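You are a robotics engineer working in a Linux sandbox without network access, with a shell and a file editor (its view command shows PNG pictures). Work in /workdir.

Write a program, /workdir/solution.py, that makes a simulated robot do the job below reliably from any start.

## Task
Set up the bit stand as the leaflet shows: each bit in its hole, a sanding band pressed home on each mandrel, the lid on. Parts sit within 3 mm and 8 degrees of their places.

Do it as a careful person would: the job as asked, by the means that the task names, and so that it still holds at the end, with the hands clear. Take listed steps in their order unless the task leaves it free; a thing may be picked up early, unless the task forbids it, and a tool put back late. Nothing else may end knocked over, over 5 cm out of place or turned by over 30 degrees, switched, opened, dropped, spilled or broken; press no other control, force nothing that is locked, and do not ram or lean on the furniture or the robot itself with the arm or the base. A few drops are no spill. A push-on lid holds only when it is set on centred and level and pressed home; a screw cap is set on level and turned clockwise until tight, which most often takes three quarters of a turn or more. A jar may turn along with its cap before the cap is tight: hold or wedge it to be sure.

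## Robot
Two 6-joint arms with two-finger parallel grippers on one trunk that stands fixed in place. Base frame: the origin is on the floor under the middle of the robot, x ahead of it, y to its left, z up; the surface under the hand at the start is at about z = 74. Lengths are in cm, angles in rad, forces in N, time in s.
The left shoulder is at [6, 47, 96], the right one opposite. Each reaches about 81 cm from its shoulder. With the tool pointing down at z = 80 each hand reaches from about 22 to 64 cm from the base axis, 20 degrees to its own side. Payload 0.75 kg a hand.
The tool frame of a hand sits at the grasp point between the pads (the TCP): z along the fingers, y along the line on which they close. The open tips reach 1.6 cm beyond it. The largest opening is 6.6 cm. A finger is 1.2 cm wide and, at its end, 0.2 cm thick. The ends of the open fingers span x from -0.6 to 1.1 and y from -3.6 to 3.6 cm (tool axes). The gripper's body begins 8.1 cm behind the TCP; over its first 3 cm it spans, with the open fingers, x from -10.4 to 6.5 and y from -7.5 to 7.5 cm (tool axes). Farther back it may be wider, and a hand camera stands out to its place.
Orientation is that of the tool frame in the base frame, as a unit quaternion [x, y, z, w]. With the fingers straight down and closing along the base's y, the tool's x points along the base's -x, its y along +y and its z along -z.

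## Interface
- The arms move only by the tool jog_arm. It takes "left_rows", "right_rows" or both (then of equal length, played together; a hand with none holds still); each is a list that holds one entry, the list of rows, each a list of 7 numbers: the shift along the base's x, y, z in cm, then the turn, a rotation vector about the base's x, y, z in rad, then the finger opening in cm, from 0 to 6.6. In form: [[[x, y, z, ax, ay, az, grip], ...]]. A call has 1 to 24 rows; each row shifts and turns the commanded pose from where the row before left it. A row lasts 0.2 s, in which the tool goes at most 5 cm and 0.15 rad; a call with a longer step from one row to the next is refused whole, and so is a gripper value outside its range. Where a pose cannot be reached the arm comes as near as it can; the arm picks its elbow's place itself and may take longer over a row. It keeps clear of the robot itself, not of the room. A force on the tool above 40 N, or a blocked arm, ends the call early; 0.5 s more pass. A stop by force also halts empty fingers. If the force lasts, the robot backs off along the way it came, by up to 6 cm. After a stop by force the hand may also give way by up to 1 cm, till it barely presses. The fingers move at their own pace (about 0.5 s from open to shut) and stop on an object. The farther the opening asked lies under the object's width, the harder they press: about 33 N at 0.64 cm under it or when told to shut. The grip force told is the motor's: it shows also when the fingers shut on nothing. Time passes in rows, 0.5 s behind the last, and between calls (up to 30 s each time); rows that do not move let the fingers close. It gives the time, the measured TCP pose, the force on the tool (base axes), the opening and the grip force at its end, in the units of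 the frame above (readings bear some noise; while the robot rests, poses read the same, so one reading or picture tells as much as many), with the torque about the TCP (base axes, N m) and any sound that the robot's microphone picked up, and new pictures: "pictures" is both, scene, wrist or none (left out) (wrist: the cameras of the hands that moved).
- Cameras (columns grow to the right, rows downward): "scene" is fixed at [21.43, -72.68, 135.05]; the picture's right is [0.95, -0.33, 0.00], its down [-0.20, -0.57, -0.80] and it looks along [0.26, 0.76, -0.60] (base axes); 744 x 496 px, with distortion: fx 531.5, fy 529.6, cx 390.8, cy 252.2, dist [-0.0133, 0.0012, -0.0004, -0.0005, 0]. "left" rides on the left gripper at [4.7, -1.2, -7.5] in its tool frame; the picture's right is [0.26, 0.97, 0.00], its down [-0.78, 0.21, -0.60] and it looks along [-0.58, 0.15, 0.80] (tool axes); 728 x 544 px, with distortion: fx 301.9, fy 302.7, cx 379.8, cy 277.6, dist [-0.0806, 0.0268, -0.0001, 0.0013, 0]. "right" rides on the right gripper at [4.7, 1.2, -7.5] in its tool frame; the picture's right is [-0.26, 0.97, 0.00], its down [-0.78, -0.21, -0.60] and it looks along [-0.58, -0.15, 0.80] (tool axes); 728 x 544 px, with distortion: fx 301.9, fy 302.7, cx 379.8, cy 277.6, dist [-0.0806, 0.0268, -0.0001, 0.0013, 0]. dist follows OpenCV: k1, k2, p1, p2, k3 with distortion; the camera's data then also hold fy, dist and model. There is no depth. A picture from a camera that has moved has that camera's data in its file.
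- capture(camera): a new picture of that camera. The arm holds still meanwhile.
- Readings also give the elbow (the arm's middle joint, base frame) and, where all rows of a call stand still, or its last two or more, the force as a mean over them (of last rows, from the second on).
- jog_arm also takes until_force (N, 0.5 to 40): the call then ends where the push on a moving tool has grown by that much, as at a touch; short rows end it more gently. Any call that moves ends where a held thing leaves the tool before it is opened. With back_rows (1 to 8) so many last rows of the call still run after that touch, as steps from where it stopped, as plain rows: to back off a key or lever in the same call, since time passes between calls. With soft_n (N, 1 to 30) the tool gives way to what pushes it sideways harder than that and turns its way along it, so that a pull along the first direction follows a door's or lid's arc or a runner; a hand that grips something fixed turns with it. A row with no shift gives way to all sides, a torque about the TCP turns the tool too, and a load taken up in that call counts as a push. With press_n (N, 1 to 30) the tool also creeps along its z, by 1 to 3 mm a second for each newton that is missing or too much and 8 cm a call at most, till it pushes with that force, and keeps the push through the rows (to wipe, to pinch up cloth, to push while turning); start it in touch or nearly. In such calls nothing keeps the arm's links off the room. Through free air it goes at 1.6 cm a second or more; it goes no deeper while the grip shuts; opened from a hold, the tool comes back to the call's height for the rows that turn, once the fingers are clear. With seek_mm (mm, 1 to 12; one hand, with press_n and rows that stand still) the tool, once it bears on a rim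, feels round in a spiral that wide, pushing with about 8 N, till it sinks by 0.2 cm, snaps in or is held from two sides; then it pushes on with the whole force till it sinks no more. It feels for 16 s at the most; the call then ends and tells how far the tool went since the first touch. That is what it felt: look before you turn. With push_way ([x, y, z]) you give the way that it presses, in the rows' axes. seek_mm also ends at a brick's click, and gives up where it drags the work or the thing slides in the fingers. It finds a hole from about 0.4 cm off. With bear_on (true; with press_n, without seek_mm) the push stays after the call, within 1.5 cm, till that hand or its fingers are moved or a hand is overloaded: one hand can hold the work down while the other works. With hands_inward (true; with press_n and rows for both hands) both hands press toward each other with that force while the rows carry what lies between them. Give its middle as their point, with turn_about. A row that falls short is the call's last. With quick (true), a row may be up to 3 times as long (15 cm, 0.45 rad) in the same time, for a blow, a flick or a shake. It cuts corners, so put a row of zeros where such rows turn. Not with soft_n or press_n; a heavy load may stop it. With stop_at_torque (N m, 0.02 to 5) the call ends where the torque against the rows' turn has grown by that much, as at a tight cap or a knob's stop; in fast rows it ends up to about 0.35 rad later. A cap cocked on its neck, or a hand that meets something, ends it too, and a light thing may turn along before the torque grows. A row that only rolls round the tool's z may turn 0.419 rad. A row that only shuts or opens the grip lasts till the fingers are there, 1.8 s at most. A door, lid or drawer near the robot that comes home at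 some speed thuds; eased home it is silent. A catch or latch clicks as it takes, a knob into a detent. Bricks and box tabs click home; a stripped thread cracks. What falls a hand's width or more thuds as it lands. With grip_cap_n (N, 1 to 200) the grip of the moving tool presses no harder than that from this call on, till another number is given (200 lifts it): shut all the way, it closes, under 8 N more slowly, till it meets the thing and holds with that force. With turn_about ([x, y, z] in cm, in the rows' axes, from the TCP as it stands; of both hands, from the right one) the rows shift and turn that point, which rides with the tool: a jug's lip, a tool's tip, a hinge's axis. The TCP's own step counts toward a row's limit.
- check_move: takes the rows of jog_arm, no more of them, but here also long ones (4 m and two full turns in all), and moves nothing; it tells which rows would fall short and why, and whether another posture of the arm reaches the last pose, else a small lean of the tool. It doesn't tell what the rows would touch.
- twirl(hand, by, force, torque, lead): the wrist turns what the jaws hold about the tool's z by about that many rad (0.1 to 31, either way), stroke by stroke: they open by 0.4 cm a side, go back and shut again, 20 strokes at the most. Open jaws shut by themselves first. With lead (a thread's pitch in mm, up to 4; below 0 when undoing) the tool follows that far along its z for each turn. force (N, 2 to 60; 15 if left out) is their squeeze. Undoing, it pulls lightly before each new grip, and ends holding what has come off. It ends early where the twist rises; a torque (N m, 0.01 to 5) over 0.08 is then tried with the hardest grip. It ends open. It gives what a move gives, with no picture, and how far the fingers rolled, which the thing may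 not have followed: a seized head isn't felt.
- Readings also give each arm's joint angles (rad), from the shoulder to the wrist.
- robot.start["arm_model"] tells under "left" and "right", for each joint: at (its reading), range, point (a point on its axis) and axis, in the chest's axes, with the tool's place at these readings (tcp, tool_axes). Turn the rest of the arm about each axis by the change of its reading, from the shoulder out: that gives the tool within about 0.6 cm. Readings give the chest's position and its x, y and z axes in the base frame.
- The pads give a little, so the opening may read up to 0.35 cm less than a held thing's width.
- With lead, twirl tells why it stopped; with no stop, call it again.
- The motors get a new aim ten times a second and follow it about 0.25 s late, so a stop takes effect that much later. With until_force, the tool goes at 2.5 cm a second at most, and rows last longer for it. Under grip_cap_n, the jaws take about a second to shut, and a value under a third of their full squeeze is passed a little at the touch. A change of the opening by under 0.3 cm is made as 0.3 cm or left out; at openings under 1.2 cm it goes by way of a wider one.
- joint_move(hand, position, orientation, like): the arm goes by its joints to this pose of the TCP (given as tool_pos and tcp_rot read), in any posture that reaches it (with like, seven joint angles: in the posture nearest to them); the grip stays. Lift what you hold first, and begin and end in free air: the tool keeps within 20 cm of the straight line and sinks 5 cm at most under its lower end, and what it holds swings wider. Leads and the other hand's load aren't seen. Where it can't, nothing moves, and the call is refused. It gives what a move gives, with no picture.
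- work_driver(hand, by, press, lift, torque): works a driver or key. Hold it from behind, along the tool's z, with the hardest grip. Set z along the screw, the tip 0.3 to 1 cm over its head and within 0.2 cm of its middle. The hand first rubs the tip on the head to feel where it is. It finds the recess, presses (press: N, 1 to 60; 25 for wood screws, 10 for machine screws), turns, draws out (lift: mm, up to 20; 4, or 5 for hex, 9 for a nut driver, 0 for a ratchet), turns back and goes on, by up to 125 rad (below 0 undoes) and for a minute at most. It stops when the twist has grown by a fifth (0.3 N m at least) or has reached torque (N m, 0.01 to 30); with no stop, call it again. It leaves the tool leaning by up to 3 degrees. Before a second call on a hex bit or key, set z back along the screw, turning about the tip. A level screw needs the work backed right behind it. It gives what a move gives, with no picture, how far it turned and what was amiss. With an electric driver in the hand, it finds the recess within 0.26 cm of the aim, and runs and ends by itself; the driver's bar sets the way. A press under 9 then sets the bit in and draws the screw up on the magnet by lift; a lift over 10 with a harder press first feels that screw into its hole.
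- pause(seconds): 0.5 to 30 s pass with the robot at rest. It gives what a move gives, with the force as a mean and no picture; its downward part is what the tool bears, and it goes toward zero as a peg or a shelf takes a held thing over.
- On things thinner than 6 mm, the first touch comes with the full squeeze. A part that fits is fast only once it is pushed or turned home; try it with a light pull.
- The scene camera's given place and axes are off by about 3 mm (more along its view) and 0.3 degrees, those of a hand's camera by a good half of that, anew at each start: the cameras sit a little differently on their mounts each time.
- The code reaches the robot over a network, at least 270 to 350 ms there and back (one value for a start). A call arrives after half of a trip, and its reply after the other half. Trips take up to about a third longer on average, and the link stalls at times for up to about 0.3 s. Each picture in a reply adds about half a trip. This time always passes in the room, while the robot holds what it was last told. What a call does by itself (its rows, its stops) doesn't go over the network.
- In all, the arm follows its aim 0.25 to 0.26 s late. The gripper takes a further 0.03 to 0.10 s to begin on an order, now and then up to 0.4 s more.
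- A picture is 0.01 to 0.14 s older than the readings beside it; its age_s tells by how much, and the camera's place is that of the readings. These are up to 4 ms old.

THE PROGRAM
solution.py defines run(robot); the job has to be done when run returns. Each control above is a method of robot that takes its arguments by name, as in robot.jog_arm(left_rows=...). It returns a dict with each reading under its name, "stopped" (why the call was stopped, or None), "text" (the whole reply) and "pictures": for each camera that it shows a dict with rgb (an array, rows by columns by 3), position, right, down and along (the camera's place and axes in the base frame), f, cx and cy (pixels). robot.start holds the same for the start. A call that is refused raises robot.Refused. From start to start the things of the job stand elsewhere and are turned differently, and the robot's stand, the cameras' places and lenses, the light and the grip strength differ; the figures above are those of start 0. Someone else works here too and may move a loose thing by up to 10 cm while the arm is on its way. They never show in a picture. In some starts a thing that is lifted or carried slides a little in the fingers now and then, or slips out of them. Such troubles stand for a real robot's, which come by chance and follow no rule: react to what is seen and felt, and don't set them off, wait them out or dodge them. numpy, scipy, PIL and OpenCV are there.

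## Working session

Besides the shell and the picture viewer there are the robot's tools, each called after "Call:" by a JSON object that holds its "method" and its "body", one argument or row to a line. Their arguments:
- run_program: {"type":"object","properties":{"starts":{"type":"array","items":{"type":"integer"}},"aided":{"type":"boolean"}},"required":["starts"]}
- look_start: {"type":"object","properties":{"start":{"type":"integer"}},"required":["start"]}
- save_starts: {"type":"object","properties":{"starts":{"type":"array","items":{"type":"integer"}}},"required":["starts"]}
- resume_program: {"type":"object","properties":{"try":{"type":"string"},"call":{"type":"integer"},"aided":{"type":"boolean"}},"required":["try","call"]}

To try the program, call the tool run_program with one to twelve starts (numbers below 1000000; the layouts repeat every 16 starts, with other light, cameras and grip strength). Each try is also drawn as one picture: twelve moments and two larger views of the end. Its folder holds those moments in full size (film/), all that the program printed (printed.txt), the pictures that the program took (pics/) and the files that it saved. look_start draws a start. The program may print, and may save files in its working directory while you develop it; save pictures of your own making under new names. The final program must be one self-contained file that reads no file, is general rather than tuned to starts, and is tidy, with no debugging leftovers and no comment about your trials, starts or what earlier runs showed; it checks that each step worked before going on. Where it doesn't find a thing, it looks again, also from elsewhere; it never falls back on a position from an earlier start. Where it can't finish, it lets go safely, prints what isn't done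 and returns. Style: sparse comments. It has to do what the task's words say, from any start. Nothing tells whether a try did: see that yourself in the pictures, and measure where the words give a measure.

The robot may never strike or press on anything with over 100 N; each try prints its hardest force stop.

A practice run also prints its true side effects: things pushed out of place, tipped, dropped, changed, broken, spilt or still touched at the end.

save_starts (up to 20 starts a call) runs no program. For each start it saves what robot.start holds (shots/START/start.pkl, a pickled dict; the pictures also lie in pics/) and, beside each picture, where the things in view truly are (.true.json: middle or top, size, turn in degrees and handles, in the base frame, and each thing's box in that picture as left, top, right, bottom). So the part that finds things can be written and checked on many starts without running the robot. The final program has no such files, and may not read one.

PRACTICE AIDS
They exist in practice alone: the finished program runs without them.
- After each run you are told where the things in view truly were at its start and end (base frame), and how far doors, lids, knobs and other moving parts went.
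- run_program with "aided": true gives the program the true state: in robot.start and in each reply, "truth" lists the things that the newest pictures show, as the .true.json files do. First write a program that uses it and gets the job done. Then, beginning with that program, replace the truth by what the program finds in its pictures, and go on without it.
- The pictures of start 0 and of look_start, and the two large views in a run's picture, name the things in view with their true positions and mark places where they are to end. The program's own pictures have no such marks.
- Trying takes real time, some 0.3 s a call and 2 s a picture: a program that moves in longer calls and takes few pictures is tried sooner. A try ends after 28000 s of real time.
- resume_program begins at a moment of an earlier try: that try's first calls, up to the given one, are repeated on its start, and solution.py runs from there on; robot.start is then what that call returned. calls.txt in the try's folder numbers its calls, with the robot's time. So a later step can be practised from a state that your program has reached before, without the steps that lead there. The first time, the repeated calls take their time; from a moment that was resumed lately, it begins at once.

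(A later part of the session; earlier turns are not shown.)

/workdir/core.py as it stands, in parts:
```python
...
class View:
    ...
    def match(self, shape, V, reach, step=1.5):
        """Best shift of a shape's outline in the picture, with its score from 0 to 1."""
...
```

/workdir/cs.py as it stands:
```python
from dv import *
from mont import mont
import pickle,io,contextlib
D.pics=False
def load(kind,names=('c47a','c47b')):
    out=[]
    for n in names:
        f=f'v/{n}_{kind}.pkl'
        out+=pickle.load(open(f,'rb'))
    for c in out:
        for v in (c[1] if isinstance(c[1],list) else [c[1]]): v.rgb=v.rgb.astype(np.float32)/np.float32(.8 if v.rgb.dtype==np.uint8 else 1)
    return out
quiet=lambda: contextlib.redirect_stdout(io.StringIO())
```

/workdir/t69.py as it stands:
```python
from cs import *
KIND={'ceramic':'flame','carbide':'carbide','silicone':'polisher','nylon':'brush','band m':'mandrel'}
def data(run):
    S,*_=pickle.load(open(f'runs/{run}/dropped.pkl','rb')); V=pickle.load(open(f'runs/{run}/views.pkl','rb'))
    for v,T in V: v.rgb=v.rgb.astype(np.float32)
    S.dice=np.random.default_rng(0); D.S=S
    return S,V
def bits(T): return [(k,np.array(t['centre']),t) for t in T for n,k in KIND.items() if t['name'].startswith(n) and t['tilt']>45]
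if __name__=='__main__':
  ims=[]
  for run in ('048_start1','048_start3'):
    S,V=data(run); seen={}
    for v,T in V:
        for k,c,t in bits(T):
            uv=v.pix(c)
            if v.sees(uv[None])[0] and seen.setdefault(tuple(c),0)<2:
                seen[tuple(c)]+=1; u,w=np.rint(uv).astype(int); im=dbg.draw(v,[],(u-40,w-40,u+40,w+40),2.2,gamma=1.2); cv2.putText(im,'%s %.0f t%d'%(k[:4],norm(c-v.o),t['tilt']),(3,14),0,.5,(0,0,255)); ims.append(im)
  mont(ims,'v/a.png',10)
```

```bash
cd /workdir && cat src/h_*.py
```

```text
# ---------------------------------------------------------------- picking and placing

GRIP_HEIGHT = {'mandrel': 3.1, 'flame': 3.1, 'carbide': 3.15, 'polisher': 2.9, 'brush': 3.5, 'band': 0.75, 'lid': 5.15}
BORE_DEPTH = 1.6
STAGES = [(x, y) for x in (33, 37, 41, 45) for y in range(-32, 33, 4)]
CORNERS = np.array([[0.85, 0, 1.58], [-0.14, 0, 1.53]])
HEELS = {False: (np.array([1.02, 0, 0.7]), 0.193), True: (np.array([-0.45, 0, 0.68]), 0.35)}


def foot_first(thing, t, R):
    """A held thing's frame in the tool's axes. Until a band has been tried, either end can be its foot."""
    if not thing.keyed and R[2, 2] > 0:
        return t + BAND_LENGTH * R[:, 2], R @ np.diag([1.0, -1, -1])
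    return t, R


class Grasp:
    """A tool orientation, and a point on the thing's axis that a point of the tool is to meet."""

    def __init__(self, arm, thing, R, height, on_tool, opening, cost, skew=0.0):
        self.arm, self.thing, self.opening, self.cost, self.skew = arm, thing, opening, cost, skew
        self.height, self.on_tool = height, np.array(on_tool, float)
        self.planned, self.staged = (R, thing.yaw()), False

    def R(self):
        R, yaw = self.planned
        return R if self.thing.stands() else rz(wrap(self.thing.yaw() - yaw, np.pi)) @ R

    def point(self):
        return self.thing.at(self.height)

    def p(self):
        return self.point() - self.R() @ self.on_tool

    def in_hand(self):
        t, R = self.thing.pose()
        return foot_first(self.thing, (t - self.p()) @ self.R(), self.R().T @ R)


class Planner(Scene):
    def grasps(self, arm, thing):
        if thing.stands():
            inverted = thing.axis()[2] < 0
            height, best = (0.5, 0.8) if inverted else (GRIP_HEIGHT[thing.kind], 0.5)
            for turned, tilt in itertools.product(np.arange(-1.05, 1.06, 0.15), np.arange(0.2, 1.0, 0.08)):
                yield Grasp(arm, thing, stance(arm.heading(thing.at(0)) + turned, tilt, inverted), height, [0.42 - 0.12 * inverted, 0, 1.55],
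                            3.2 if thing.kind == 'lid' else 2.0, 0.2 * abs(turned) + 0.6 * abs(tilt - best))
            return
        for quarter, skew, tilt in itertools.product(range(4), (0, -0.35, 0.35), np.arange(0.06, 0.93, 0.06)):
            if skew and quarter % 2:
                continue
            azimuth = thing.yaw() + quarter * np.pi / 2 + skew
            R = stance(azimuth, tilt)
            middle = rz(azimuth) @ [0.5 - 0.42 * tilt, 0, BAND_RADIUS - 0.03]
            for opening in (1.9, 1.4):
                yield Grasp(arm, thing, R, BAND_LENGTH / 2, CORNERS[0] + middle @ R, opening + 0.5 * (quarter % 2),
                            0.5 * (quarter % 2) + 1.9 - opening + 0.3 * abs(tilt - 0.6) + 3 * abs(skew), skew)

    def placings(self, arm, thing, t, R, goal, spare):
        """Hand poses that stand a thing, held at t and R, on a goal; each with its cost."""
        S = swing(R[:, 2], UP)
        straight = arm.heading(goal) - bearing(S[:, 2])
        turns = straight + np.arange(-0.9, 0.91, 0.15)
        if thing.kind == 'lid':
            turns = self.base.yaw() - bearing((S @ R)[:, 0]) + np.array([0, np.pi])
        for angle in turns if S[2, 2] < -0.5 - 0.12 * spare else ():
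            tool = rz(angle) @ S
            ease = min(arm.ease(goal + h * UP - tool @ t, tool) for h in (0, 4))
            if ease > 0.4 * spare - 0.3:
                yield 1 - ease + 0.25 * abs(wrap(angle - straight)) + self.whim(), goal - tool @ t, tool

    def best_placing(self, arm, thing, t, R, goal, blocks, spare=0):
        """With spare, it leaves a margin for a hold that turns out otherwise than planned."""
        best = None
        for cost, p, tool in sorted(self.placings(arm, thing, t, R, goal, spare), key=lambda c: c[0]):
            if best and cost > best[0]:
                break
            room = self.room(p, tool, 1.6, blocks)
            cost += 2 * max(0.25 - room, 0)
            if room > 0.15 * spare - 0.15 and (best is None or cost < best[0]):
                best = cost, p, tool
        return best

    def feasible(self, thing, arms):
        """The grasps that are in reach and have room, cheapest first."""
        blocks = self.blocks([thing, thing.carrier] if thing.on('mandrel') else [thing])
        options = [(g.cost + 1 - ease + self.whim(), g) for arm in arms for g in self.grasps(arm, thing)
                   for ease in [min(arm.ease(g.p() + h * UP, g.R()) for h in (0, 4))] if ease > 0]
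        return ((cost, g) for cost, g in sorted(options, key=lambda c: c[0]) if self.room(g.p(), g.R(), g.opening, blocks) > 0)

    def plan(self, thing, goal, without=()):
        """The cheapest grasp that one hand can both take and set down on the goal, with its cost."""
        blocks, best, known = self.blocks([thing, *without]), (np.inf, None), {}
        for cost, grasp in self.feasible(thing, self.arms):
            if cost > best[0]:
                break
            t, R = grasp.in_hand()
            key = grasp.arm, *np.round(R[:, 2] if thing.kind != 'lid' else R.ravel(), 2)
            if key not in known:
                known[key] = self.best_placing(grasp.arm, thing, t, R, goal, blocks, 1)
            if known[key] and cost + known[key][0] < best[0]:
                best = cost + known[key][0], grasp
        return best

    def stagings(self, arm, thing, t, R, up):
        """Hand poses that lay a held thing on the bare table, easiest first; each with the thing as it then lies."""
        axis = R[:, 2]
        S = swing(axis, UP)
        if thing.kind in HEADS or axis @ up < 0.7:
            S = swing(up - 0.3 * UP - (up - 0.3 * UP) @ axis * axis, UP)
        V = thing.shape(UP).V @ R.T + t
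        height = TABLE - (np.vstack([V, CORNERS]) @ S[2]).min()
        blocks, options = self.blocks([thing]), []
        for spot, turned in itertools.product(STAGES, np.arange(-1.5, 1.6, 0.3)):
            tool = rz(arm.heading(np.r_[spot, 0]) + turned - bearing(S[:, 2])) @ S
            p = np.r_[spot - (tool @ t)[:2], height]
            ease = min(arm.ease(p + h * UP, tool) for h in (0, 4))
            if ease > 0.2:
                options.append((1 - ease + 0.1 * abs(turned) + 0.01 * norm(spot - thing.at(0)[:2]), p, tool))
        for _, p, tool in sorted(options, key=lambda c: c[0]):
            points = V[::2] @ tool.T + p
            if self.gaps(points, blocks)[0].min() > 2.5 and points[:, 0].min() > NEAR and self.room(p, tool, 2.4, blocks) > 0:
                laid = copy.copy(thing)
                laid.put(p + tool @ t, tool @ R, None)
                yield p, tool, laid

    def best_staging(self, arm, thing, t, R, up, goal, without):
        """A staging from which the thing can well be brought to the goal, with its cost."""
        best = np.inf, None
        for p, tool, laid in itertools.islice(self.stagings(arm, thing, t, R, up), 0, 300, 3):
            cost = self.plan(laid, goal, [thing, *without])[0]
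            if cost < best[0]:
                best = cost, (p, tool)
            if cost < 0.35:
                break
        return best

    def choose(self, thing, goal, without):
        """A grasp that leads to the goal, directly or by way of a staging."""
        cost, grasp = self.plan(thing, goal, without)
        if cost < 1.0:
            return grasp
        for _, other in itertools.islice(self.feasible(thing, self.arms), 0, 24, 4):
            if self.best_staging(other.arm, thing, *other.in_hand(), other.R()[2], goal, without)[0] < cost - 0.4:
                other.staged = True
                return other
        if grasp is None:
            raise Trouble(f'no hand can get at the {thing}')
        return grasp


class Handler(Planner):
    def sight_before_grasp(self, grasp, first):
        arm, thing = grasp.arm, grasp.thing
        view = self.look(arm)[0]
        if thing.on('mandrel'):
            score = self.align(self.clear_of(view, thing), thing, 0.15)
        elif thing.carrier is self.board and thing.sunk:
            if not self.register(view, self.board, 14 * first, first):
                raise Trouble('the board has moved')
            score = thing.refine([self.clear_of(view, thing)], [0.03, 0.03, 0.01, 0.03, 0.03, 0], 0.7) if first else 1
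        elif thing.kind == 'lid':
            if first:
                seen = spot_knob(view, lambda middle: view.on_plane(middle, thing.at(KNOB_TOP - 0.6)[2])[0] - (KNOB_TOP - 0.6) * UP)
                if seen is None or norm(seen - thing.at(0)) > 2:
                    raise Trouble('the lid is not where it was')
                thing.put(seen, thing.pose()[1], None)
            t, score = fit_knob(view, thing.at(0), 0.15)
            thing.put(t, thing.pose()[1], None)
        else:
            if first:
                seen = self.spot(view, thing.name)
                if seen is None or norm(seen.middle() - thing.middle()) > 1.8:
                    raise Trouble(f'the {thing} is not where it was')
                thing.put(thing.at(0) + (seen.middle() - thing.middle()) * [1, 1, 0], thing.pose()[1], thing.carrier)
                thing.trace(view, 0.15)
                self.align(view, thing, 0.4)
            thing.put(thing.at(0) + view.on_plane(view.pix(thing.middle()) + view.match(*thing.model(view.o), 12)[0], thing.middle()[2])[0]
                      - thing.middle(), thing.pose()[1], thing.carrier)
            score = thing.trace(view, 0.15)[0]
        if score < 0.3:
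            raise Trouble(f'the {thing} is not where it was')

    def settle(self, grasp):
        """Sets the open fingers down round a lying thing. The touch tells how high the hand truly is."""
        arm = grasp.arm
        for _ in range(4):
            if not arm.sink(grasp.on_tool, grasp.point() - 1.0 * UP, 4.0, step=0.2):
                arm.bias[2] += np.clip(grasp.point()[2] - arm.point(grasp.on_tool)[2], -0.25, 1)
            self.sight_before_grasp(grasp, False)
            miss = grasp.point() - arm.point(grasp.on_tool)
            if norm(miss) < 0.22:
                return
            arm.rise(1.2)
        raise Trouble(f'the fingers do not get round the {grasp.thing}')

    def pick(self, grasp):
        arm, thing = grasp.arm, grasp.thing
        arm.grip = grasp.opening
        self.travel(arm, grasp.p() + 4.5 * UP, grasp.R())
        self.sight_before_grasp(grasp, True)
        S = grasp.R() @ arm.pose()[1].T
        if norm(rotvec(S)) > 0.04:
            arm.swivel(S, grasp.on_tool)
            arm.rise(0)
        over = (thing.model()[1][:, 2].max() + 0.4 - grasp.point()[2] if thing.stands() else 1.1) * UP
        arm.sink(grasp.on_tool, grasp.point() + over, step=0.3)
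        self.sight_before_grasp(grasp, False)
        if thing.stands():
            arm.sink(grasp.on_tool, grasp.point(), step=0.25)
        else:
            self.settle(grasp)
        for force in (24,) if thing.kind == 'band' else (12, 12, 200):
            width = arm.set_grip(0, grip_cap_n=force)
        if width < 0.2:
            arm.set_grip(grasp.opening)
            arm.lift(3)
            raise Trouble(f'the fingers missed the {thing}')
        sleeved = thing.on('mandrel')
        thing.put(*thing.pose(), arm)
        if grasp.skew:
            S = swing(thing.R[:, 2], thing.R[:, 2] * [1, 0, 1])
            thing.t, thing.R = thing.t + grasp.height * (thing.R - S @ thing.R)[:, 2], S @ thing.R
        thing.t[1] -= (thing.t + thing.R[:, 2] * grasp.height)[1]
        thing.t, thing.R = foot_first(thing, thing.t, thing.R)
        thing.sunk, arm.held, arm.up = 0.0, thing, arm.pose()[1][2]
        if self.loose.get(thing.name) is thing:
            del self.loose[thing.name]
        arm.lift(2.2, 0.3 if sleeved else 0.5)
        self.check_hold(arm)

    @staticmethod
    def check_hold(arm):
        if arm.width() < 0.15:
            raise Trouble(f'the {arm.held} has slipped out of the fingers')

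    def release(self, arm):
        arm.set_grip(min(max(arm.width() + 1.1, 1.6), WIDE))
        arm.held = None

    def set_aside(self, arm, goal, without):
        thing = arm.held
        _, pose = self.best_staging(arm, thing, thing.t, thing.R, arm.up, goal, without)
        if pose is None:
            raise Trouble(f'there is no place to lay the {thing} down')
        p, R = pose
        self.travel(arm, p + 2 * UP, R)
        arm.sink(np.zeros(3), p - UP, 3.5, 0.25)
        thing.put(*thing.pose(), None)
        self.loose[thing.name] = thing
        self.release(arm)
        arm.lift(3)

    def watch(self, arm, point):
        """Brings the other hand's camera to where it sees, from the side, what a hand does at a point."""
        p, R = arm.pose()
        avoid = np.vstack([self.cloud(arm, p + h * UP, R) for h in (-3, 0, 3)])
        watcher, holes = self.other(arm), np.array([self.base.at(hole, DECK) for hole in BACK_ROW + FRONT_ROW])

        def merit(p, S, ray, distance):
            shown = (np.abs(watcher.lens.pix((holes - p) @ S) - [364, 130]) < [320, 110]).all(1).mean()
            return abs(ray @ R[:, 1]) + 0.6 * shown - 0.025 * distance - 3 * max(0.5 + ray[2], 0)

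        self.vantage(watcher, point, merit, (19, 21, 23, 26, 30), avoid=avoid)

    @staticmethod
    def measure_hold(arm, views):
        """Fits the held thing where it should be, and from other guesses if it has slid."""
        thing, fits = arm.held, []
        t, R, pivot = thing.t, thing.R, GRIP_HEIGHT[thing.kind]
        for angle, slid in [(0, 0), (0, 0)] + list(itertools.product((0, -0.2, 0.2, -0.45, 0.45), (0, -0.3, 0.3))):
            thing.R = ry(angle) @ R
            thing.t = t + pivot * R[:, 2] + (slid - pivot) * thing.R[:, 2]
            score = thing.refine(views, [0.15, 0.03, 0.15, 0.04, 0.1, 0.04], pivot, arm.pose()[1],
                                 (8, 6, 4, 3, 2, 1.5) if fits else (4, 3, 2, 1.5))
            fits.append((score - 0.1 * (abs(angle) + abs(slid)), thing.t, thing.R))
            if len(fits) > 1 and max(f[0] for f in fits) > 0.8:
                break
        thing.score, thing.t, thing.R = max(fits, key=lambda f: f[0])
        return thing.score

    def both_views(self, arm, search):
        """Views of the base from a hand that holds something and from the other. The first may show too little of it."""
        views = self.look(arm, self.other(arm))
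        self.check_hold(arm)
        if not self.register(views[1], self.base, search):
            raise Trouble('the base is not where it was')
        self.register(views[0], self.base, search)
        return views

    def inspect(self, arm, search=0, mandrel=None):
        """Measures the held thing, and a mandrel under it, against the base with both cameras."""
        thing, views = arm.held, self.both_views(arm, search)
        for view in views:
            self.peer(view, arm)
        own, side = (self.clear_of(v, thing) for v in views)
        score = self.measure_hold(arm, [own, side])
        if thing.colour and thing.exposure(side) > 0.3:
            score = min(score, copy.copy(thing).refine([side], np.zeros(6), 0, reaches=[1.5]))
        if score < 0.25:
            raise Trouble(f'the two cameras do not agree about the {thing}')
        if mandrel:
            mandrel.refine([self.clear_of(v, mandrel).masked([thing]) for v in views], [0.01, 0.01, 0.005, 0.02, 0.02, 0], 0.8,
                           reaches=(2, 1.5, 1.5))
        return score

    def carry(self, arm, goal, over, without=()):
        """Takes the held thing to a height over its goal, and has the other hand watch."""
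        thing = arm.held
        _, p, R = self.best_placing(arm, thing, thing.t, thing.R, goal, self.blocks(without))
        self.travel(arm, p + over * UP, R)
        self.watch(arm, goal + (over - 1.5) * UP)

    def line_up(self, arm, goal, mandrel=None):
        """Brings the held thing upright over a goal, and measures it there."""
        thing = arm.held
        for _ in range(5):
            if thing.axis()[2] < np.cos(0.04):
                arm.swivel(swing(thing.axis(), UP), thing.t)
                arm.rise(max(goal()[2] + 2.2 - thing.at(0)[2], 0))
            arm.sink(thing.t, goal() + 1.3 * UP)
            self.inspect(arm, 0, mandrel)
            if thing.axis()[2] > np.cos(0.05) and norm((thing.at(0) - goal())[:2]) < 0.35:
                return
            arm.rise(0.8)

    def insert(self, arm, hole):
        thing = arm.held
        mouth = lambda: self.base.at(hole, DECK)
        self.carry(arm, mouth() - 1.2 * UP, 3.7)
        self.inspect(arm, 12)
        for k in range(10):
            self.line_up(arm, mouth)
            arm.sink(thing.t, mouth() + 0.25 * UP)
            if norm((thing.at(0) - mouth())[:2]) < 0.12 + 0.01 * k:
                arm.sink(thing.t, mouth() - 0.5 * UP)
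                self.inspect(arm)
                off = thing.at(0) - mouth()
                if off[2] < -0.25 and norm(off[:2]) < 0.15:
                    break
            arm.rise(2.0)
        else:
            raise Trouble(f'the {thing} does not go into its hole')
        arm.sink(thing.t, mouth() - (BORE_DEPTH - 0.4) * UP, 8)
        self.release(arm)
        thing.sunk = BORE_DEPTH
        thing.put(mouth() - BORE_DEPTH * UP, np.eye(3), self.base)
        arm.lift(2.0)

    def sleeve(self, arm, mandrel):
        band = arm.held
        top = lambda: mandrel.at(LENGTH['mandrel'])
        self.carry(arm, mandrel.at(FLANGE - 0.15), 3.9, [mandrel])
        self.inspect(arm, 12, mandrel)
        for _ in range(8):
            self.line_up(arm, top, mandrel)
            if arm.sink(band.t, top() - 0.55 * UP, 3.0, 0.12, 14):
                break
            arm.rise(2.0)
        else:
            raise Trouble(f'the {band} does not go onto its mandrel')
        arm.sink(band.t, top() - 1.0 * UP, 5.0)
        self.release(arm)
        band.put(mandrel.at(FLANGE), mandrel.pose()[1], mandrel)
        arm.lift(2.5)

    def measure_lid(self, arm, search=0):
        """Measures the lid while it is high enough for its edges not to be taken for the base's."""
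        lid, views = arm.held, self.both_views(arm, search)
        lid.score = lid.refine(views, [0.15, 0.15, 0.15, 0.04, 0.04, 0.04], GRIP_HEIGHT['lid'], reaches=(24, 16, 12, 8, 6, 4, 3, 2, 1.5))
        return lid.score

    def squaring(self, lid):
        """The turn that makes the lid level and square with the base."""
        S = swing(lid.axis(), UP)
        return rz(wrap(self.base.yaw() - bearing(S @ lid.pose()[1][:, 0]), np.pi)) @ S

    def cover(self, arm):
        lid = arm.held
        seat = lambda height=0.0: self.base.at(SEAT + height)
        self.carry(arm, seat(), 5.5)
        for k in range(8):
            self.measure_lid(arm, 12)
            for _ in range(3):
                if norm(rotvec(self.squaring(lid))) > 0.012:
                    arm.swivel(self.squaring(lid), lid.t)
                    arm.rise(seat(5.5)[2] - lid.at(0)[2])
            arm.sink(lid.t, seat(4.0), steer=lambda: self.squaring(lid))
            self.measure_lid(arm)
            arm.sink(lid.t, seat(1.1), steer=lambda: self.squaring(lid))
            if arm.sink(lid.t, seat(0.35), 3.5, 0.12, 20, lambda: self.squaring(lid)):
                break
            arm.rise(4.5)
        else:
            raise Trouble('the lid does not go over the deck')
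        arm.sink(lid.t, seat(-0.5), 4.0)
        arm.press(lid.t + GRIP_HEIGHT['lid'] * lid.R[:, 2], 12)
        self.release(arm)
        lid.put(seat(), self.base.pose()[1], self.base)
        arm.lift(3)

    def press_band(self, band):
        """Presses on a seated band with the flat of the shut fingers."""
        top, blocks, options = band.at(BAND_LENGTH), self.blocks([band, band.carrier]), []
        for arm, over, slope, turned in itertools.product(self.arms, HEELS, np.arange(0.2, 0.5, 0.04), np.arange(-1.2, 1.21, 0.15)):
            heel, taper = HEELS[over]
            R = stance(arm.heading(top) + turned, np.pi / 2 - slope - taper, over)
            ease = min(arm.ease(top + h * UP - R @ heel, R) for h in (0, 4))
            if ease > 0.2:
                options.append((4 * slope - ease + 0.2 * abs(turned) + 0.01 * norm(arm.point(TIP) - top) + 0.2 * over + self.whim(), arm, heel, R))
        for _, arm, heel, R in sorted(options, key=lambda c: c[0]):
            if self.room(top - R @ heel, R, 0, blocks) > 0.3:
                break
        else:
            raise Trouble(f'there is no room to press the {band}')
        arm.grip = 0
        self.travel(arm, top + 3 * UP - R @ heel, R)
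        for height in (1.2, -0.5):
            view = self.look(arm)[0]
            found, view = self.register(view, self.base, 12), self.clear_of(view, band)
            if not (self.align(view, band, 0.15) > 0.5 if band.exposure(view) > 0.4 else found):
                raise Trouble(f'the {band} is not where it was')
            arm.sink(heel, band.at(BAND_LENGTH) + height * UP, 3.0, 0.2)
        arm.press(heel, 21)
        miss = arm.point(heel) - band.at(BAND_LENGTH)
        arm.lift(3)
        if not self.link.snapped and (miss[2] < -0.6 or norm(miss[:2]) > 0.5):
            raise Trouble(f'the fingers slid off the {band}')
```

```bash
cd /workdir && cat src/i_*.py; cat dv.py; cat exp20.py; cat exp21.py; cat wrapper.py; cat pick.py; cat sm.sh; cat build.py; cat ed.py
```

```text
# ---------------------------------------------------------------- the job

PLAN = ([('mandrel', hole) for hole in BACK_ROW] + list(zip(BAND_ORDER, BACK_ROW)) + list(zip(BIT_ORDER, FRONT_ROW))
        + [('lid', None)])


class Job(Handler):
    def __init__(self, robot):
        super().__init__(robot)
        self.done, self.fast = {}, set()

    def source(self, name):
        """The thing to work on next: a held or a loose one before one that stands in a holder."""
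        for thing in self.things:
            if thing.name == name and thing.carrier in self.arms:
                return thing
        stock = [t for t in self.things if t.name == name and (t.on('board') and t.sunk or t.on('mandrel'))]
        return stock[0] if stock and name not in self.loose else self.study(name)

    def fetch(self, thing, goal, without=()):
        """Gets a thing into a hand that can set it on the goal, and gives that hand."""
        for _ in range(4):
            arm, staged = thing.carrier, False
            if arm not in self.arms:
                grasp = self.choose(thing, goal, without)
                self.pick(grasp)
                arm, staged = grasp.arm, grasp.staged
            if not staged and self.best_placing(arm, thing, thing.t, thing.R, goal, self.blocks(without)):
                return arm
            self.set_aside(arm, goal, without)
            thing = self.source(thing.name)
        raise Trouble(f'no hand gets a fit hold of the {thing}')

    def shown(self, thing, view):
        """Whether a view shows a thing at its place on the stand."""
        view, probe = self.clear_of(view, thing), copy.copy(thing)
        if thing.kind == 'lid':
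            t, score = fit_knob(view, thing.at(0), 0.15)
            return score > 0.55 and norm(np.cross(t - thing.at(0), unit(thing.at(KNOB_TOP) - view.o))) < 0.25
        sigma = [0.1, 0.1, 0.06, 0.03, 0.03, 0] if thing.colour else [0.02, 0.02, 0.02, 0.03, 0.03, 0]
        score = probe.refine([view], sigma, 0.8, reaches=(4, 3, 2, 1.5))
        if thing.exposure(view) < 0.4 or norm(probe.middle() - thing.middle()) > 0.35:
            return False
        if thing.colour:
            return score > 0.6 and tinted(view, thing.colour)[view.cover(*probe.model(), 0) > view.hidden].mean() > 0.35
        return score > 0.5

    def confirm(self, thing):
        """Looks whether a thing is in its place on the stand: first as the hands are, then from elsewhere."""
        point = thing.at(KNOB_TOP) if thing.kind == 'lid' else thing.middle()
        free = sorted((arm for arm in self.arms if not arm.held), key=lambda arm: norm(point - arm.shoulder))
        near = [arm for arm in free if norm(arm.point(TIP) - point) < 22]
        if near and any(self.register(view, self.base) and self.shown(thing, view) for view in self.look(*near)):
            return True
        for aside in (0.5, -0.5, 0):
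            self.view_from(free[0], point, (19, 22, 26), aside, 1.0)
            view = self.look(free[0])[0]
            if not self.register(view, self.base, 12):
                self.refind(self.base, free[0])
            elif self.shown(thing, view):
                return True
        return False

    def mislay(self, thing):
        """Notes that a thing is not where it should be, and so lies about somewhere near."""
        self.done = {step: t for step, t in self.done.items() if t is not thing}
        thing.put(np.r_[thing.at(0)[:2], TABLE], ry(np.pi / 2) if thing.kind != 'lid' else rz(thing.yaw()), None)
        thing.sunk, thing.keyed = 0.0, thing.kind != 'band'
        self.loose[thing.name] = thing

    def put_bit(self, kind, hole):
        arm = self.fetch(self.source(kind), self.base.at(hole, DECK - 1.2))
        bit = arm.held
        self.insert(arm, hole)
        return bit

    def put_band(self, colour, hole):
        mandrel = self.done['mandrel', hole]
        for _ in range(8):
            band = self.source(colour)
            if band.carrier is not mandrel or band.axis()[2] < 0:
                arm = self.fetch(band, mandrel.at(FLANGE - 0.15), [mandrel])
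                band = arm.held
                self.sleeve(arm, mandrel)
                if not self.confirm(band):
                    self.mislay(band)
                continue
            if not self.link.snapped and colour not in self.fast:
                self.press_band(band)
            if self.link.snapped or colour in self.fast:
                self.fast.add(colour)
                self.link.snapped = False
                return band
            band.flip()  # it only snaps on with one end first
            band.keyed = True
        raise Trouble(f'the {colour} band does not go home')

    def put_lid(self):
        arm = self.fetch(self.source('lid'), self.base.at(SEAT))
        lid = arm.held
        self.cover(arm)
        return lid

    def do(self, step):
        name, hole = step
        if step not in self.done:
            self.done[step] = (self.put_lid() if name == 'lid' else self.put_band(name, hole) if name in BAND_ORDER
                               else self.put_bit(name, hole))
        if not self.confirm(self.done[step]):
            self.mislay(self.done[step])
            raise Trouble(f'the {name} is not in its place')

    def recover(self):
        """Gets the hands clear, and finds out anew where the holders are."""
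        for arm in self.arms:
            if arm.held and arm.width() < 0.15:
                self.mislay(arm.held)
                arm.held = None
            if arm.point(TIP)[2] < TABLE + 9:
                arm.lift(4)
            if arm.held:
                self.park(arm)
        free = [arm for arm in self.arms if not arm.held]
        if self.surveyed:
            self.refind(self.base, free[0])
            if self.left in free and any(t.on('board') for t in self.things):
                self.refind(self.board, self.left)
            if self.right in free and self.loose:
                with contextlib.suppress(Trouble):
                    self.refind(self.tray, self.right)

    def attempt(self, action, *arguments):
        for k in range(8):
            try:
                self.unrest = 0.08 * k
                if k:
                    self.recover()
                return action(*arguments)
            except Trouble as trouble:
                print(f'Trying again: {trouble}.')
                last = trouble
        raise last

    def audit(self):
        for thing in list(self.done.values()):
            if thing.kind != 'mandrel' and not self.confirm(thing):
                self.mislay(thing)

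    def work(self):
        self.attempt(self.calibrate)
        self.attempt(self.survey)
        for _ in range(len(PLAN) + 6):
            if len(self.done) == len(PLAN) - 1:
                self.attempt(self.audit)
            step = next((step for step in PLAN if step not in self.done), None)
            if step is None:
                return
            self.attempt(self.do, step)

    def leave(self):
        """Sets down what is still held, and takes the hands away."""
        for arm in self.arms:
            with contextlib.suppress(Trouble):
                if arm.point(TIP)[2] < TABLE + 9:
                    arm.lift(4)
                if arm.held and arm.width() > 0.15:
                    self.set_aside(arm, self.base.at(DECK), [])
        for arm in self.arms:
            with contextlib.suppress(Trouble):
                self.park(arm)


def run(robot):
    job = Job(robot)
    try:
        job.work()
    except Trouble as trouble:
        print(f'Stopping: {trouble}.')
    job.leave()
    undone = [name for name, hole in PLAN if (name, hole) not in job.done]
    print(f'Not done: {", ".join(undone)}.' if undone else 'The bit stand is set up.')
"""dev helpers: tracing of core"""
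import core, dbg, cv2, numpy as np, time, pickle
from core import *
np.set_printoptions(precision=2,suppress=True,linewidth=200)
class D: n=0; T={}; truth=[]; views=[]; S=None; pics=True
def save(im,name):
    D.n+=1
    if D.pics: cv2.imwrite(f'd{D.n:03d}_{name}.jpg',im,[cv2.IMWRITE_JPEG_QUALITY,90])
def wrapm(cls,name,after):
    f=getattr(cls,name)
    def g(*a,**k):
        r=f(*a,**k); after(r,*a,**k); return r
    setattr(cls,name,g)
def upd(r,link,**k):
    t=link.reply.get('truth')
    if t and k.get('pictures'):
        D.truth=t
        for x in t: D.T[x['name']]=x
wrapm(Link,'jog',upd)
def near(p,r=3): return [(t['name'],t['centre'],t['tilt'],t['yaw']) for t in D.truth if np.linalg.norm(np.array(t['centre'][:2])-p[:2])<r and t['size'][0]<2]
def shade(view):
    v=copy.copy(view); v.rgb=view.rgb*np.where(view.hidden[...,None]>0,[.8,.8,1.15],1); return v
def refined(r,thing,views,*a,**k):
    arm=thing.carrier if isinstance(thing.carrier,Arm) else None
    if arm and not k.get('final') or k.get('reaches')==[1.5]: return
    print('   refine',thing,'%.2f'%r,'axis',thing.axis(),'t',thing.t, ('R',thing.R[:,2],'w',arm.width(),'true',[x[1:3] for x in near(thing.at(LENGTH[thing.kind]/2),.8) if x[1][2]>thing.at(0)[2]+.3]) if arm else '','#%d'%(D.n+1))
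    box=int(np.clip(LENGTH.get(thing.kind,4)*20,40,80)) if thing.kind!='lid' else 280
    save(np.hstack([dbg.draw(shade(v),[thing.model(v.o)],box,200/box,rot=True) for v in views]),str(thing).replace(' ','_'))
wrapm(Thing,'refine',refined)
_mh=Handler.measure_hold
def mh(arm,views):
    th=arm.held; vs=[copy.copy(v) for v in views]
    for v in vs: v.arm=None; v.__dict__.pop('tints',None); v.rgb=v.rgb.astype(np.float16)
    if D.cases: pickle.dump((vs,th.kind,th.colour,th.t,th.R,arm.pose(),D.truth),open(f'hold{D.n+1}.pkl','wb'))
    r=_mh(arm,views); refined(r,th,views,final=True); return r
Handler.measure_hold=staticmethod(mh); D.cases=False
def keep(v,th):
    v=copy.copy(v); v.arm=None; pickle.dump((v,Thing(th.kind,*th.pose(),None,th.colour)),open(f'case{D.n+1}.pkl','wb'))
def reg(r,S,view,thing,*a,**k):
    if not r: print(' NOT registered',view.arm.side,thing,'#%d'%(D.n+1)); keep(S.clear_of(view,thing),thing); save(dbg.draw(shade(view),[thing.model(view.o)],None,1,rot=True),'unreg')
    elif D.verbose: print('   reg',view.arm.side,thing,'bias',view.arm.bias*10)
D.verbose=False
_al=Scene.align
def al(view,thing,sigma):
    b=view.arm.bias; r=_al(view,thing,sigma); print('   align',thing,'%.2f'%r,(view.arm.bias-b)*10,'#%d'%(D.n+1))
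    save(dbg.draw(shade(view),[thing.model(view.o)],50,4,rot=True),'align'); return r
Scene.align=staticmethod(al)
wrapm(Scene,'register',reg)
wrapm(Arm,'set_grip',lambda r,arm,o,**k:print('   grip',o,k,r,arm.read('grasp_force')))
def stopd(r,link,**k):
    if r: print('   STOP',r)
    if 'heard' in link.reply['text'] or 'sound' in link.reply['text']: print('   SOUND',[l for l in link.reply['text'].split('\n') if 'heard' in l or 'sound' in l])
wrapm(Link,'jog',stopd)
def pressed(r,link,**k):
    if 'until_force' in k: print('   until',r,link.reply['right_tool_pos'],link.reply['right_contact_force'])
    if 'press_n' in k:
        arm=D.S.left if 'left_rows' in k else D.S.right; q=link.reply
        print('   press',k['press_n'],arm.held and (arm.held.at(0)-D.S.base.at(0))[2].round(2),arm.point(TIP),arm.read('contact_force'),q.get(arm.side+'_mean force'),q.get('heard'),q['stopped'],'w',arm.width(),arm.read('grasp_force'))
wrapm(Link,'jog',pressed)
def chosen(g,S,thing,*a): print('   chose',thing,g.arm.side,'staged' if g.staged else 'direct','tilt %.2f'%np.arccos(-g.R()[2,2]),'open',g.opening,'at',thing.at(0),'call',len(S.link.robot.log))
wrapm(Planner,'choose',chosen)

_sink=Arm.sink
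def sink(arm,local,goal,*a,**k):
    n=len(arm.link.robot.log); r=_sink(arm,local,goal,*a,**k)
    print('   sink',r,(arm.point(local)-goal)*10,'push %.1f'%arm.push(),'calls',len(arm.link.robot.log)-n); return r
Arm.sink=sink

def resume(robot,run,name='state'):
    S,*rest=pickle.load(open(f'/workdir/runs/{run}/{name}.pkl','rb')); S.link.robot=robot; S.link.reply=robot.start; D.S=S; S.__class__=Job; S.link.snapped=False; S.fast=getattr(S,'fast',set()); S.dice=np.random.default_rng(0); S.unrest=0.0
    for s in S.calibration.sights: s.moved=getattr(s,'moved',False)
    for t in S.things: t.keyed=getattr(t,'keyed',t.kind!='band')
    for a in S.arms:
        if not hasattr(a,'slack'): a.slack=np.zeros(6)
    return (S,*rest)
def checkpoint(S,*rest,name='state.pkl',base=0):
    robot=S.link.robot; S.link.robot=None; pickle.dump((S,*rest,base+len(robot.log)-1),open(name,'wb')); S.link.robot=robot
def tr(name):
    t=[x for x in D.truth if name in x['name']]
    return [(x['centre'],x['tilt'],x['yaw']) for x in t]

_lift=Arm.lift
def lift(arm,h,*a,**k):
    p=arm.point(TIP); r=_lift(arm,h,*a,**k); print('   lift %.1f'%h,(arm.point(TIP)-p)*10); return r
Arm.lift=lift
_press=Arm.press
def press(arm,local,force):
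    n=len(arm.link.robot.log); r=_press(arm,local,force); L=arm.link.robot.log[n:]
    print('   pressed',arm.link.snapped,arm.side,'tilt %.2f'%np.arccos(-arm.pose()[1][2,2]),'over' if arm.pose()[1][2,0]>0 else 'under','free',arm.free,[round(l[2][arm.side+'_contact_force'][2]-arm.free) for l in L],'lat',L[max(len(L)-2,0)][2][arm.side+'_contact_force'][:2]); return r
Arm.press=press
def lidm(r,S,arm,*a):
    lid=arm.held; T=[x for x in D.truth if 'lid' in x['name']]; B=[x for x in D.truth if 'base' in x['name']]
    print('   lid %.2f'%r,'rel',(lid.at(2.9)-S.base.at(1.3)),'turn',rotvec(S.squaring(lid))*1e3,'true',T and B and (np.array(T[0]['centre'])-B[0]['centre'],T[0]['tilt'],T[0]['yaw']-B[0]['yaw']))
wrapm(Handler,'measure_lid',lidm)
_r=Thing.refine
def r2(th,views,*a,**k):
    r=_r(th,views,*a,**k)
    if th.kind=='lid': save(np.hstack([dbg.draw(v,[th.model(v.o)],None,1,gamma=1,rot=True) for v in views]),'lid')
    return r
Thing.refine=r2
_si=Sight.__init__
D.scores=[]
def si(s,view,thing,search,sigma):
    _si(s,view,thing,search,sigma); D.scores.append((thing.kind,search,round(s.score,2),int(s.count)))
Sight.__init__=si
def shown(r,S,thing,view):
    print('   shown',thing,r,view.arm.side,'#%d'%D.n)
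wrapm(Job,'shown',shown)
def traced(r,th,view,*a):
    print('   trace',th,'%.2f %.2f'%r,'axis',th.axis(),'mid',th.middle(),th.carrier,[x[1:] for x in near(th.middle(),1.5)][:1],'#%d'%(D.n+1))
    box=int(np.clip(LENGTH.get(th.kind,4)*20,40,80)); save(dbg.draw(shade(view),[th.model(view.o)],box,200/box,rot=True),'trace')
wrapm(Thing,'trace',traced)
from dv import *
def run(robot):
    t0=time.time(); _do=Job.do
    def do(S,step):
        D.S=S; print('=====',step[0],'call',len(robot.log),'t %.0f'%S.link.reply['time_s'],'real %.0f cpu %.0f'%(time.time()-t0,time.process_time()))
        if not any(a.held for a in S.arms): checkpoint(S,name='s%02d.pkl'%PLAN.index(step))
        return _do(S,step)
    Job.do=do
    try: core.run(robot)
    finally:
        Job.do=_do
        print('   scores',' '.join('%s%d:%.2f'%(k[:2],s,c) for k,s,c,n in D.scores if c<0.5))
from dv import *
def run(robot):
    S=Job(robot); D.S=S; S.calibrate(); S.survey(); rng=np.random.default_rng(int(S.base.at(0)[0]*100))
    free=[s for s in itertools.product((36,42,48),range(-4,30,6)) if S.gaps(np.array([[*s,75.]]),S.blocks())[0].min()>3.5]
    rng.shuffle(free); spots=[np.r_[s,TABLE+4] for s in free]
    over=[S.base.at((0,0),5),S.board.at((0,-4.5),6),S.base.at((0,-6),5)]
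    for k,name in enumerate(['mandrel','flame','carbide','polisher','brush','mandrel','mandrel','mandrel']):
        try:
            th=S.source(name); arm=S.fetch(th,S.base.at(DECK)); goal=spots[k%len(spots)] if k<6 else over[(k+int(S.base.at(0)[0]))%3]
            b=S.best_placing(arm,th,th.t,th.R,goal,S.blocks()); S.travel(arm,*b[1:]); S.release(arm); S.things.remove(th); print('dropped',name,goal,S.link.reply.get('heard'))
            arm.lift(3)
        except Exception as e: print('fail',name,repr(e)); S.recover()
    checkpoint(S,name='dropped.pkl'); out=[]
    for k,place in enumerate([(42,8),(54,10),(42,-6),(40,24),(52,22),(38,12),(46,14),(44,2),(50,6),(36,20)]):
        for dist in ((26,30,35),(18,21,24)):
            t=np.r_[place,75.]; v=S.view_from_above(S.nearest(t) if k%3 else S.left,t,dist,(k%3-1)*.5); v.side=v.arm.side; v.arm=None; v.rgb=v.rgb.astype(np.float16); out.append((v,D.truth))
    pickle.dump(out,open('views.pkl','wb'))
import sys, os, traceback, importlib; sys.path.append('/workdir')
from dev import Log
def run(robot):
    import pick
    exp=importlib.import_module(pick.exp(int(os.getcwd().split('start')[-1])))
    robot=Log(robot); out=sys.stdout; sys.stdout=open('out.txt','w',buffering=1)
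    try: exp.run(robot)
    except Exception: traceback.print_exc(file=sys.stdout)
    finally: robot.save(); sys.stdout.close(); sys.stdout=out
def exp(s): return 'exp21' if s in (0,1,3) else 'exp20'
for r in runs/$1*; do echo "## $r"; grep -vE "^   (trace|refine|lift|sink|grip|chose|SOUND|align|shown|lid|pressed True|scores)|^=====" $r/out.txt | sed 's/array//g; s/np.float64//g; s/  */ /g' | cut -c1-${2:-170} | tail -${3:-25}; grep "=====" $r/out.txt | tail -1; done
import glob,sys
files=sorted(glob.glob('/workdir/src/[a-z]_*.py'))
open('/workdir/core.py','w').write(''.join(open(f).read() for f in files).rstrip()+'\n')
def sub(f,*pairs):
    f=f if '/' in f or '.' in f else __import__('glob').glob(f'/workdir/src/{f}_*.py')[0]
    s=open(f).read()
    for a,b in pairs:
        assert s.count(a)==1,(f,a,s.count(a))
        s=s.replace(a,b)
    open(f,'w').write(s)
def between(f,a,b,new):
    f=f if '/' in f or '.' in f else __import__('glob').glob(f'/workdir/src/{f}_*.py')[0]
    s=open(f).read(); i=s.index(a); j=s.index(b,i) if b else len(s)
    open(f,'w').write(s[:i]+new+s[j:])
```

```bash
cd /workdir && python - <<'E'
import re,glob,collections
W=collections.defaultdict(list)
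for f in glob.glob('runs/048_start*/out.txt'):
    cur=None
    for l in open(f):
        if l.startswith('   chose'): cur=l.split()[1]; cur='band' if 'band' in l else cur
        m=re.match(r"   grip 0 \{'grip_cap_n': (\d+)\} ([\d.-]+)",l)
        if m and m.group(1) in('24','200'): W[cur].append(float(m.group(2)))
for k,v in W.items(): print(k,sorted(v))
E
cat t67.py; cat t70.py | head -40; cat dev.py
```

```text
mandrel [0.44, 0.44, 0.44, 0.44, 0.45, 0.45, 0.45, 0.45, 0.45, 0.45, 0.45, 0.45, 0.45, 0.46, 0.46, 0.46, 0.46, 0.46, 0.46, 0.46, 0.46, 0.46, 0.46, 0.46, 0.47, 0.47, 0.47, 0.47, 0.47, 0.47, 0.48, 0.48, 0.48, 0.48]
band [0.51, 0.7, 0.71, 0.71, 0.71, 0.71, 0.71, 0.71, 0.71, 0.71, 0.71, 0.71, 0.71, 0.72, 0.72, 0.72, 0.72, 0.72, 0.72, 0.72, 0.72, 0.72, 0.72, 0.72, 0.72, 0.72, 0.72, 0.72, 0.72, 0.72, 0.72, 0.72, 0.72, 0.72, 0.72, 0.72, 0.72, 0.72, 0.72, 0.72, 0.72, 0.72, 0.72, 0.72, 0.72, 0.72, 0.73, 0.73, 0.73, 0.73, 0.73, 0.73, 0.73, 0.73, 0.73, 0.73, 0.73, 0.73, 0.73, 0.73, 0.73, 0.73, 0.73, 0.73, 0.73, 0.73, 0.73, 0.73, 0.73, 0.73, 0.73, 0.73, 0.73, 0.73, 0.73, 0.73, 0.73, 0.73, 0.73, 0.73, 0.73, 0.73, 0.73, 0.73, 0.73, 0.73, 0.73, 0.73, 0.73, 0.73, 0.73, 0.73, 0.73, 0.73, 0.74, 0.74, 0.74, 0.74, 0.74, 0.74, 0.74, 0.74, 0.74, 0.74, 0.74, 0.74, 0.75, 0.75, 0.77, 1.25, 1.25]
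flame [0.43, 0.44, 0.45, 0.46, 0.46, 0.48]
carbide [0.49, 0.51, 0.51, 0.51, 0.54]
polisher [0.74, 0.76, 0.76, 0.76, 0.78, 0.78]
brush [0.79, 0.8, 0.8, 0.81, 0.82, 0.82]
lid [1.66, 1.68, 1.7]
from cs import *
import core,dv,sys
C=[]
for n in ('c48a','c48b'): C+=[(*c[:5],(n,c[5]),c[6]) for c in pickle.load(open(f'v/{n}_hold.pkl','rb'))]
class A:
    def __init__(s,P): s.P=P
    def pose(s): return s.P
def views(c,deck=True):
    out=[]
    for v in c[1]:
        v=copy.copy(v); v.rgb=v.rgb.astype(np.float32)/np.float32(.8)
        if deck: t,R=c[6]; v.solids=v.solids+[ConvexHull(slab(7.15,3.75,(0,DECK-.05))@R.T+t).equations]
        out.append(v)
    return out
_bs=core.bit_shape
def evaluate(f,show=False):
    G={}; ims=[]
    for k,c in enumerate(C):
        run,vs,th,P,T,g,B=c; th=copy.copy(th); a=A(P); th.put(*th.pose(),a); a.held=th
        if g in G: th.t,th.R=G[g][0][:2]
        if norm(th.at(0)[:2]-B[0][:2])>9: continue
        vs=views(c)
        with quiet(): s=f(a,vs)
        G.setdefault(g,[]).append((th.t,th.R,s,np.degrees(np.arccos(th.axis()[2]))-(T[-1][2] if T else np.nan),k,th.kind))
    dt=[];da=[];sc=[];w=[]
    for g,L in G.items():
        t=np.array([l[0] for l in L]); z=np.array([l[1][:,2] for l in L]); e=norm(t-np.median(t,0))*10
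        dt+=list(e); da+=list(norm(z-np.median(z,0))*57.3); sc+=[l[2] for l in L]; w+=[(round(x,1),l[4],l[5][:3]) for x,l in zip(e,L)]
    print('foot mm',np.percentile(dt,[50,90,97,100]),'axis deg',np.percentile(da,[50,90,97,100]),'score',np.percentile(sc,[0,10,50]),[(float(a),b,c) for a,b,c in sorted(w)[-4:]])
def local(reaches,sig=[0.15, 0.03, 0.15, 0.04, 0.1, 0.04]):
    return lambda arm,vs: arm.held.refine(vs,sig,GRIP_HEIGHT[arm.held.kind],arm.pose()[1],reaches)
if __name__=='__main__':
  for name,w in (('D1',DARK),('D2.5',2.5*DARK),('D2+A.7',2*DARK+.7*ANY),('A2',2*ANY),('D4',4*DARK)):
    core.bit_shape=lambda kind,sunk=0,shank=None:_bs(kind,sunk,w)
    print(name,end=' '); evaluate(local((4,3,2,1.5)))
from t69 import *
import sys
import time
ims=[]
for run in sys.argv[1:]:
    S,V=data(run); allb={tuple(c):(k,c,t) for v,T in V for k,c,t in bits(T)}
    for kind in HEADS:
        hit=[];miss=[];false=[];other=[]
        for v,T in V:
            with quiet(): b=S.spot_bit(v,kind)
            vis=[c for k,c,t in allb.values() if k==kind and v.sees(v.pix(c+ring(2,0))).all() and norm(c-v.o)<38]
            on=[k for k,c,t in allb.values() if b and norm((b.middle()-c)[:2])<1.5]
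            if kind in on: hit.append('%.2f/%.2f'%(b.merit,b.score))
            elif on: other.append('%.2f'%b.merit)
            elif b: false.append('%.2f'%b.merit)
            if vis and kind not in on and not on: miss.append(1)
            if b and (kind in on and (b.merit<1.05 or len(hit)==1) or not on and b.merit>.8):
                im=dbg.draw(v,[b.model(v.o)],40,2,gamma=1.2); cv2.putText(im,'%s %.2f %.2f'%(kind[:4],b.merit,b.score),(3,14),0,.5,(255,0,0)); ims.append(im)
        print(run[-1],kind,'hit',*sorted(hit)[:6],len(hit),'miss',len(miss),'false',*sorted(false)[-4:],'other',*sorted(other)[-2:])
mont(ims[:33],'v/a.png',11)
import numpy as np, pickle
from kin import *
class Log:
    def __init__(s,robot): s.r=robot; s.log=[('start',{},robot.start,None)]; s.start=robot.start; s.Refused=robot.Refused; s.tag=None
    def __getattr__(s,n):
        def f(**kw):
            r=getattr(s.r,n)(**kw); s.log.append((n,kw,r,s.tag)); return r
        return f
    def save(s): pickle.dump(s.log,open('log.pkl','wb'))
class Arm:
    def __init__(s,robot,h):
        s.robot=robot; s.h=h; s.k=Kin(h,robot.start['chest position']); s.r=robot.start
        s.p=np.array(s.r[h+'_tool_pos']); s.R=Rot.from_quat(s.r[h+'_tcp_rot']).as_matrix(); s.grip=6.6
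        s.qc=s.k.ik(s.p,s.R)
    def q(s): return np.delete(s.r[s.h+'_joint angles'],2)
    def path(s,qs,tag=None,**kw):
        rows=[]
        for q in qs:
            p,R=s.k.fk(q); rows.append([*map(float,p-s.p),*map(float,Rot.from_matrix(R@s.R.T).as_rotvec()),s.grip]); s.p,s.R=p,R
        s.qc=np.array(qs[-1]); s.robot.tag=(s.h,s.qc.copy(),tag)
        while rows:
            k=dict(kw) if len(rows)<=24 else {}
            s.r=s.robot.jog_arm(**{s.h+'_rows':[rows[:24]]},**k); rows=rows[24:]
            if s.r['stopped']: print('STOP',s.r['stopped'])
        return s.r
    def goq(s,q,n=None,**kw):
        p,R=s.k.fk(q)
        n=n or int(max(np.linalg.norm(p-s.p)/2.5,np.linalg.norm(Rot.from_matrix(R@s.R.T).as_rotvec())/0.1,np.abs(q-s.qc).max()/0.1))+1
        return s.path([s.qc+(q-s.qc)*(i+1)/n for i in range(n)],**kw)
    def go(s,p,R,**kw): return s.goq(s.k.ik(np.array(p,float),R),**kw)
```

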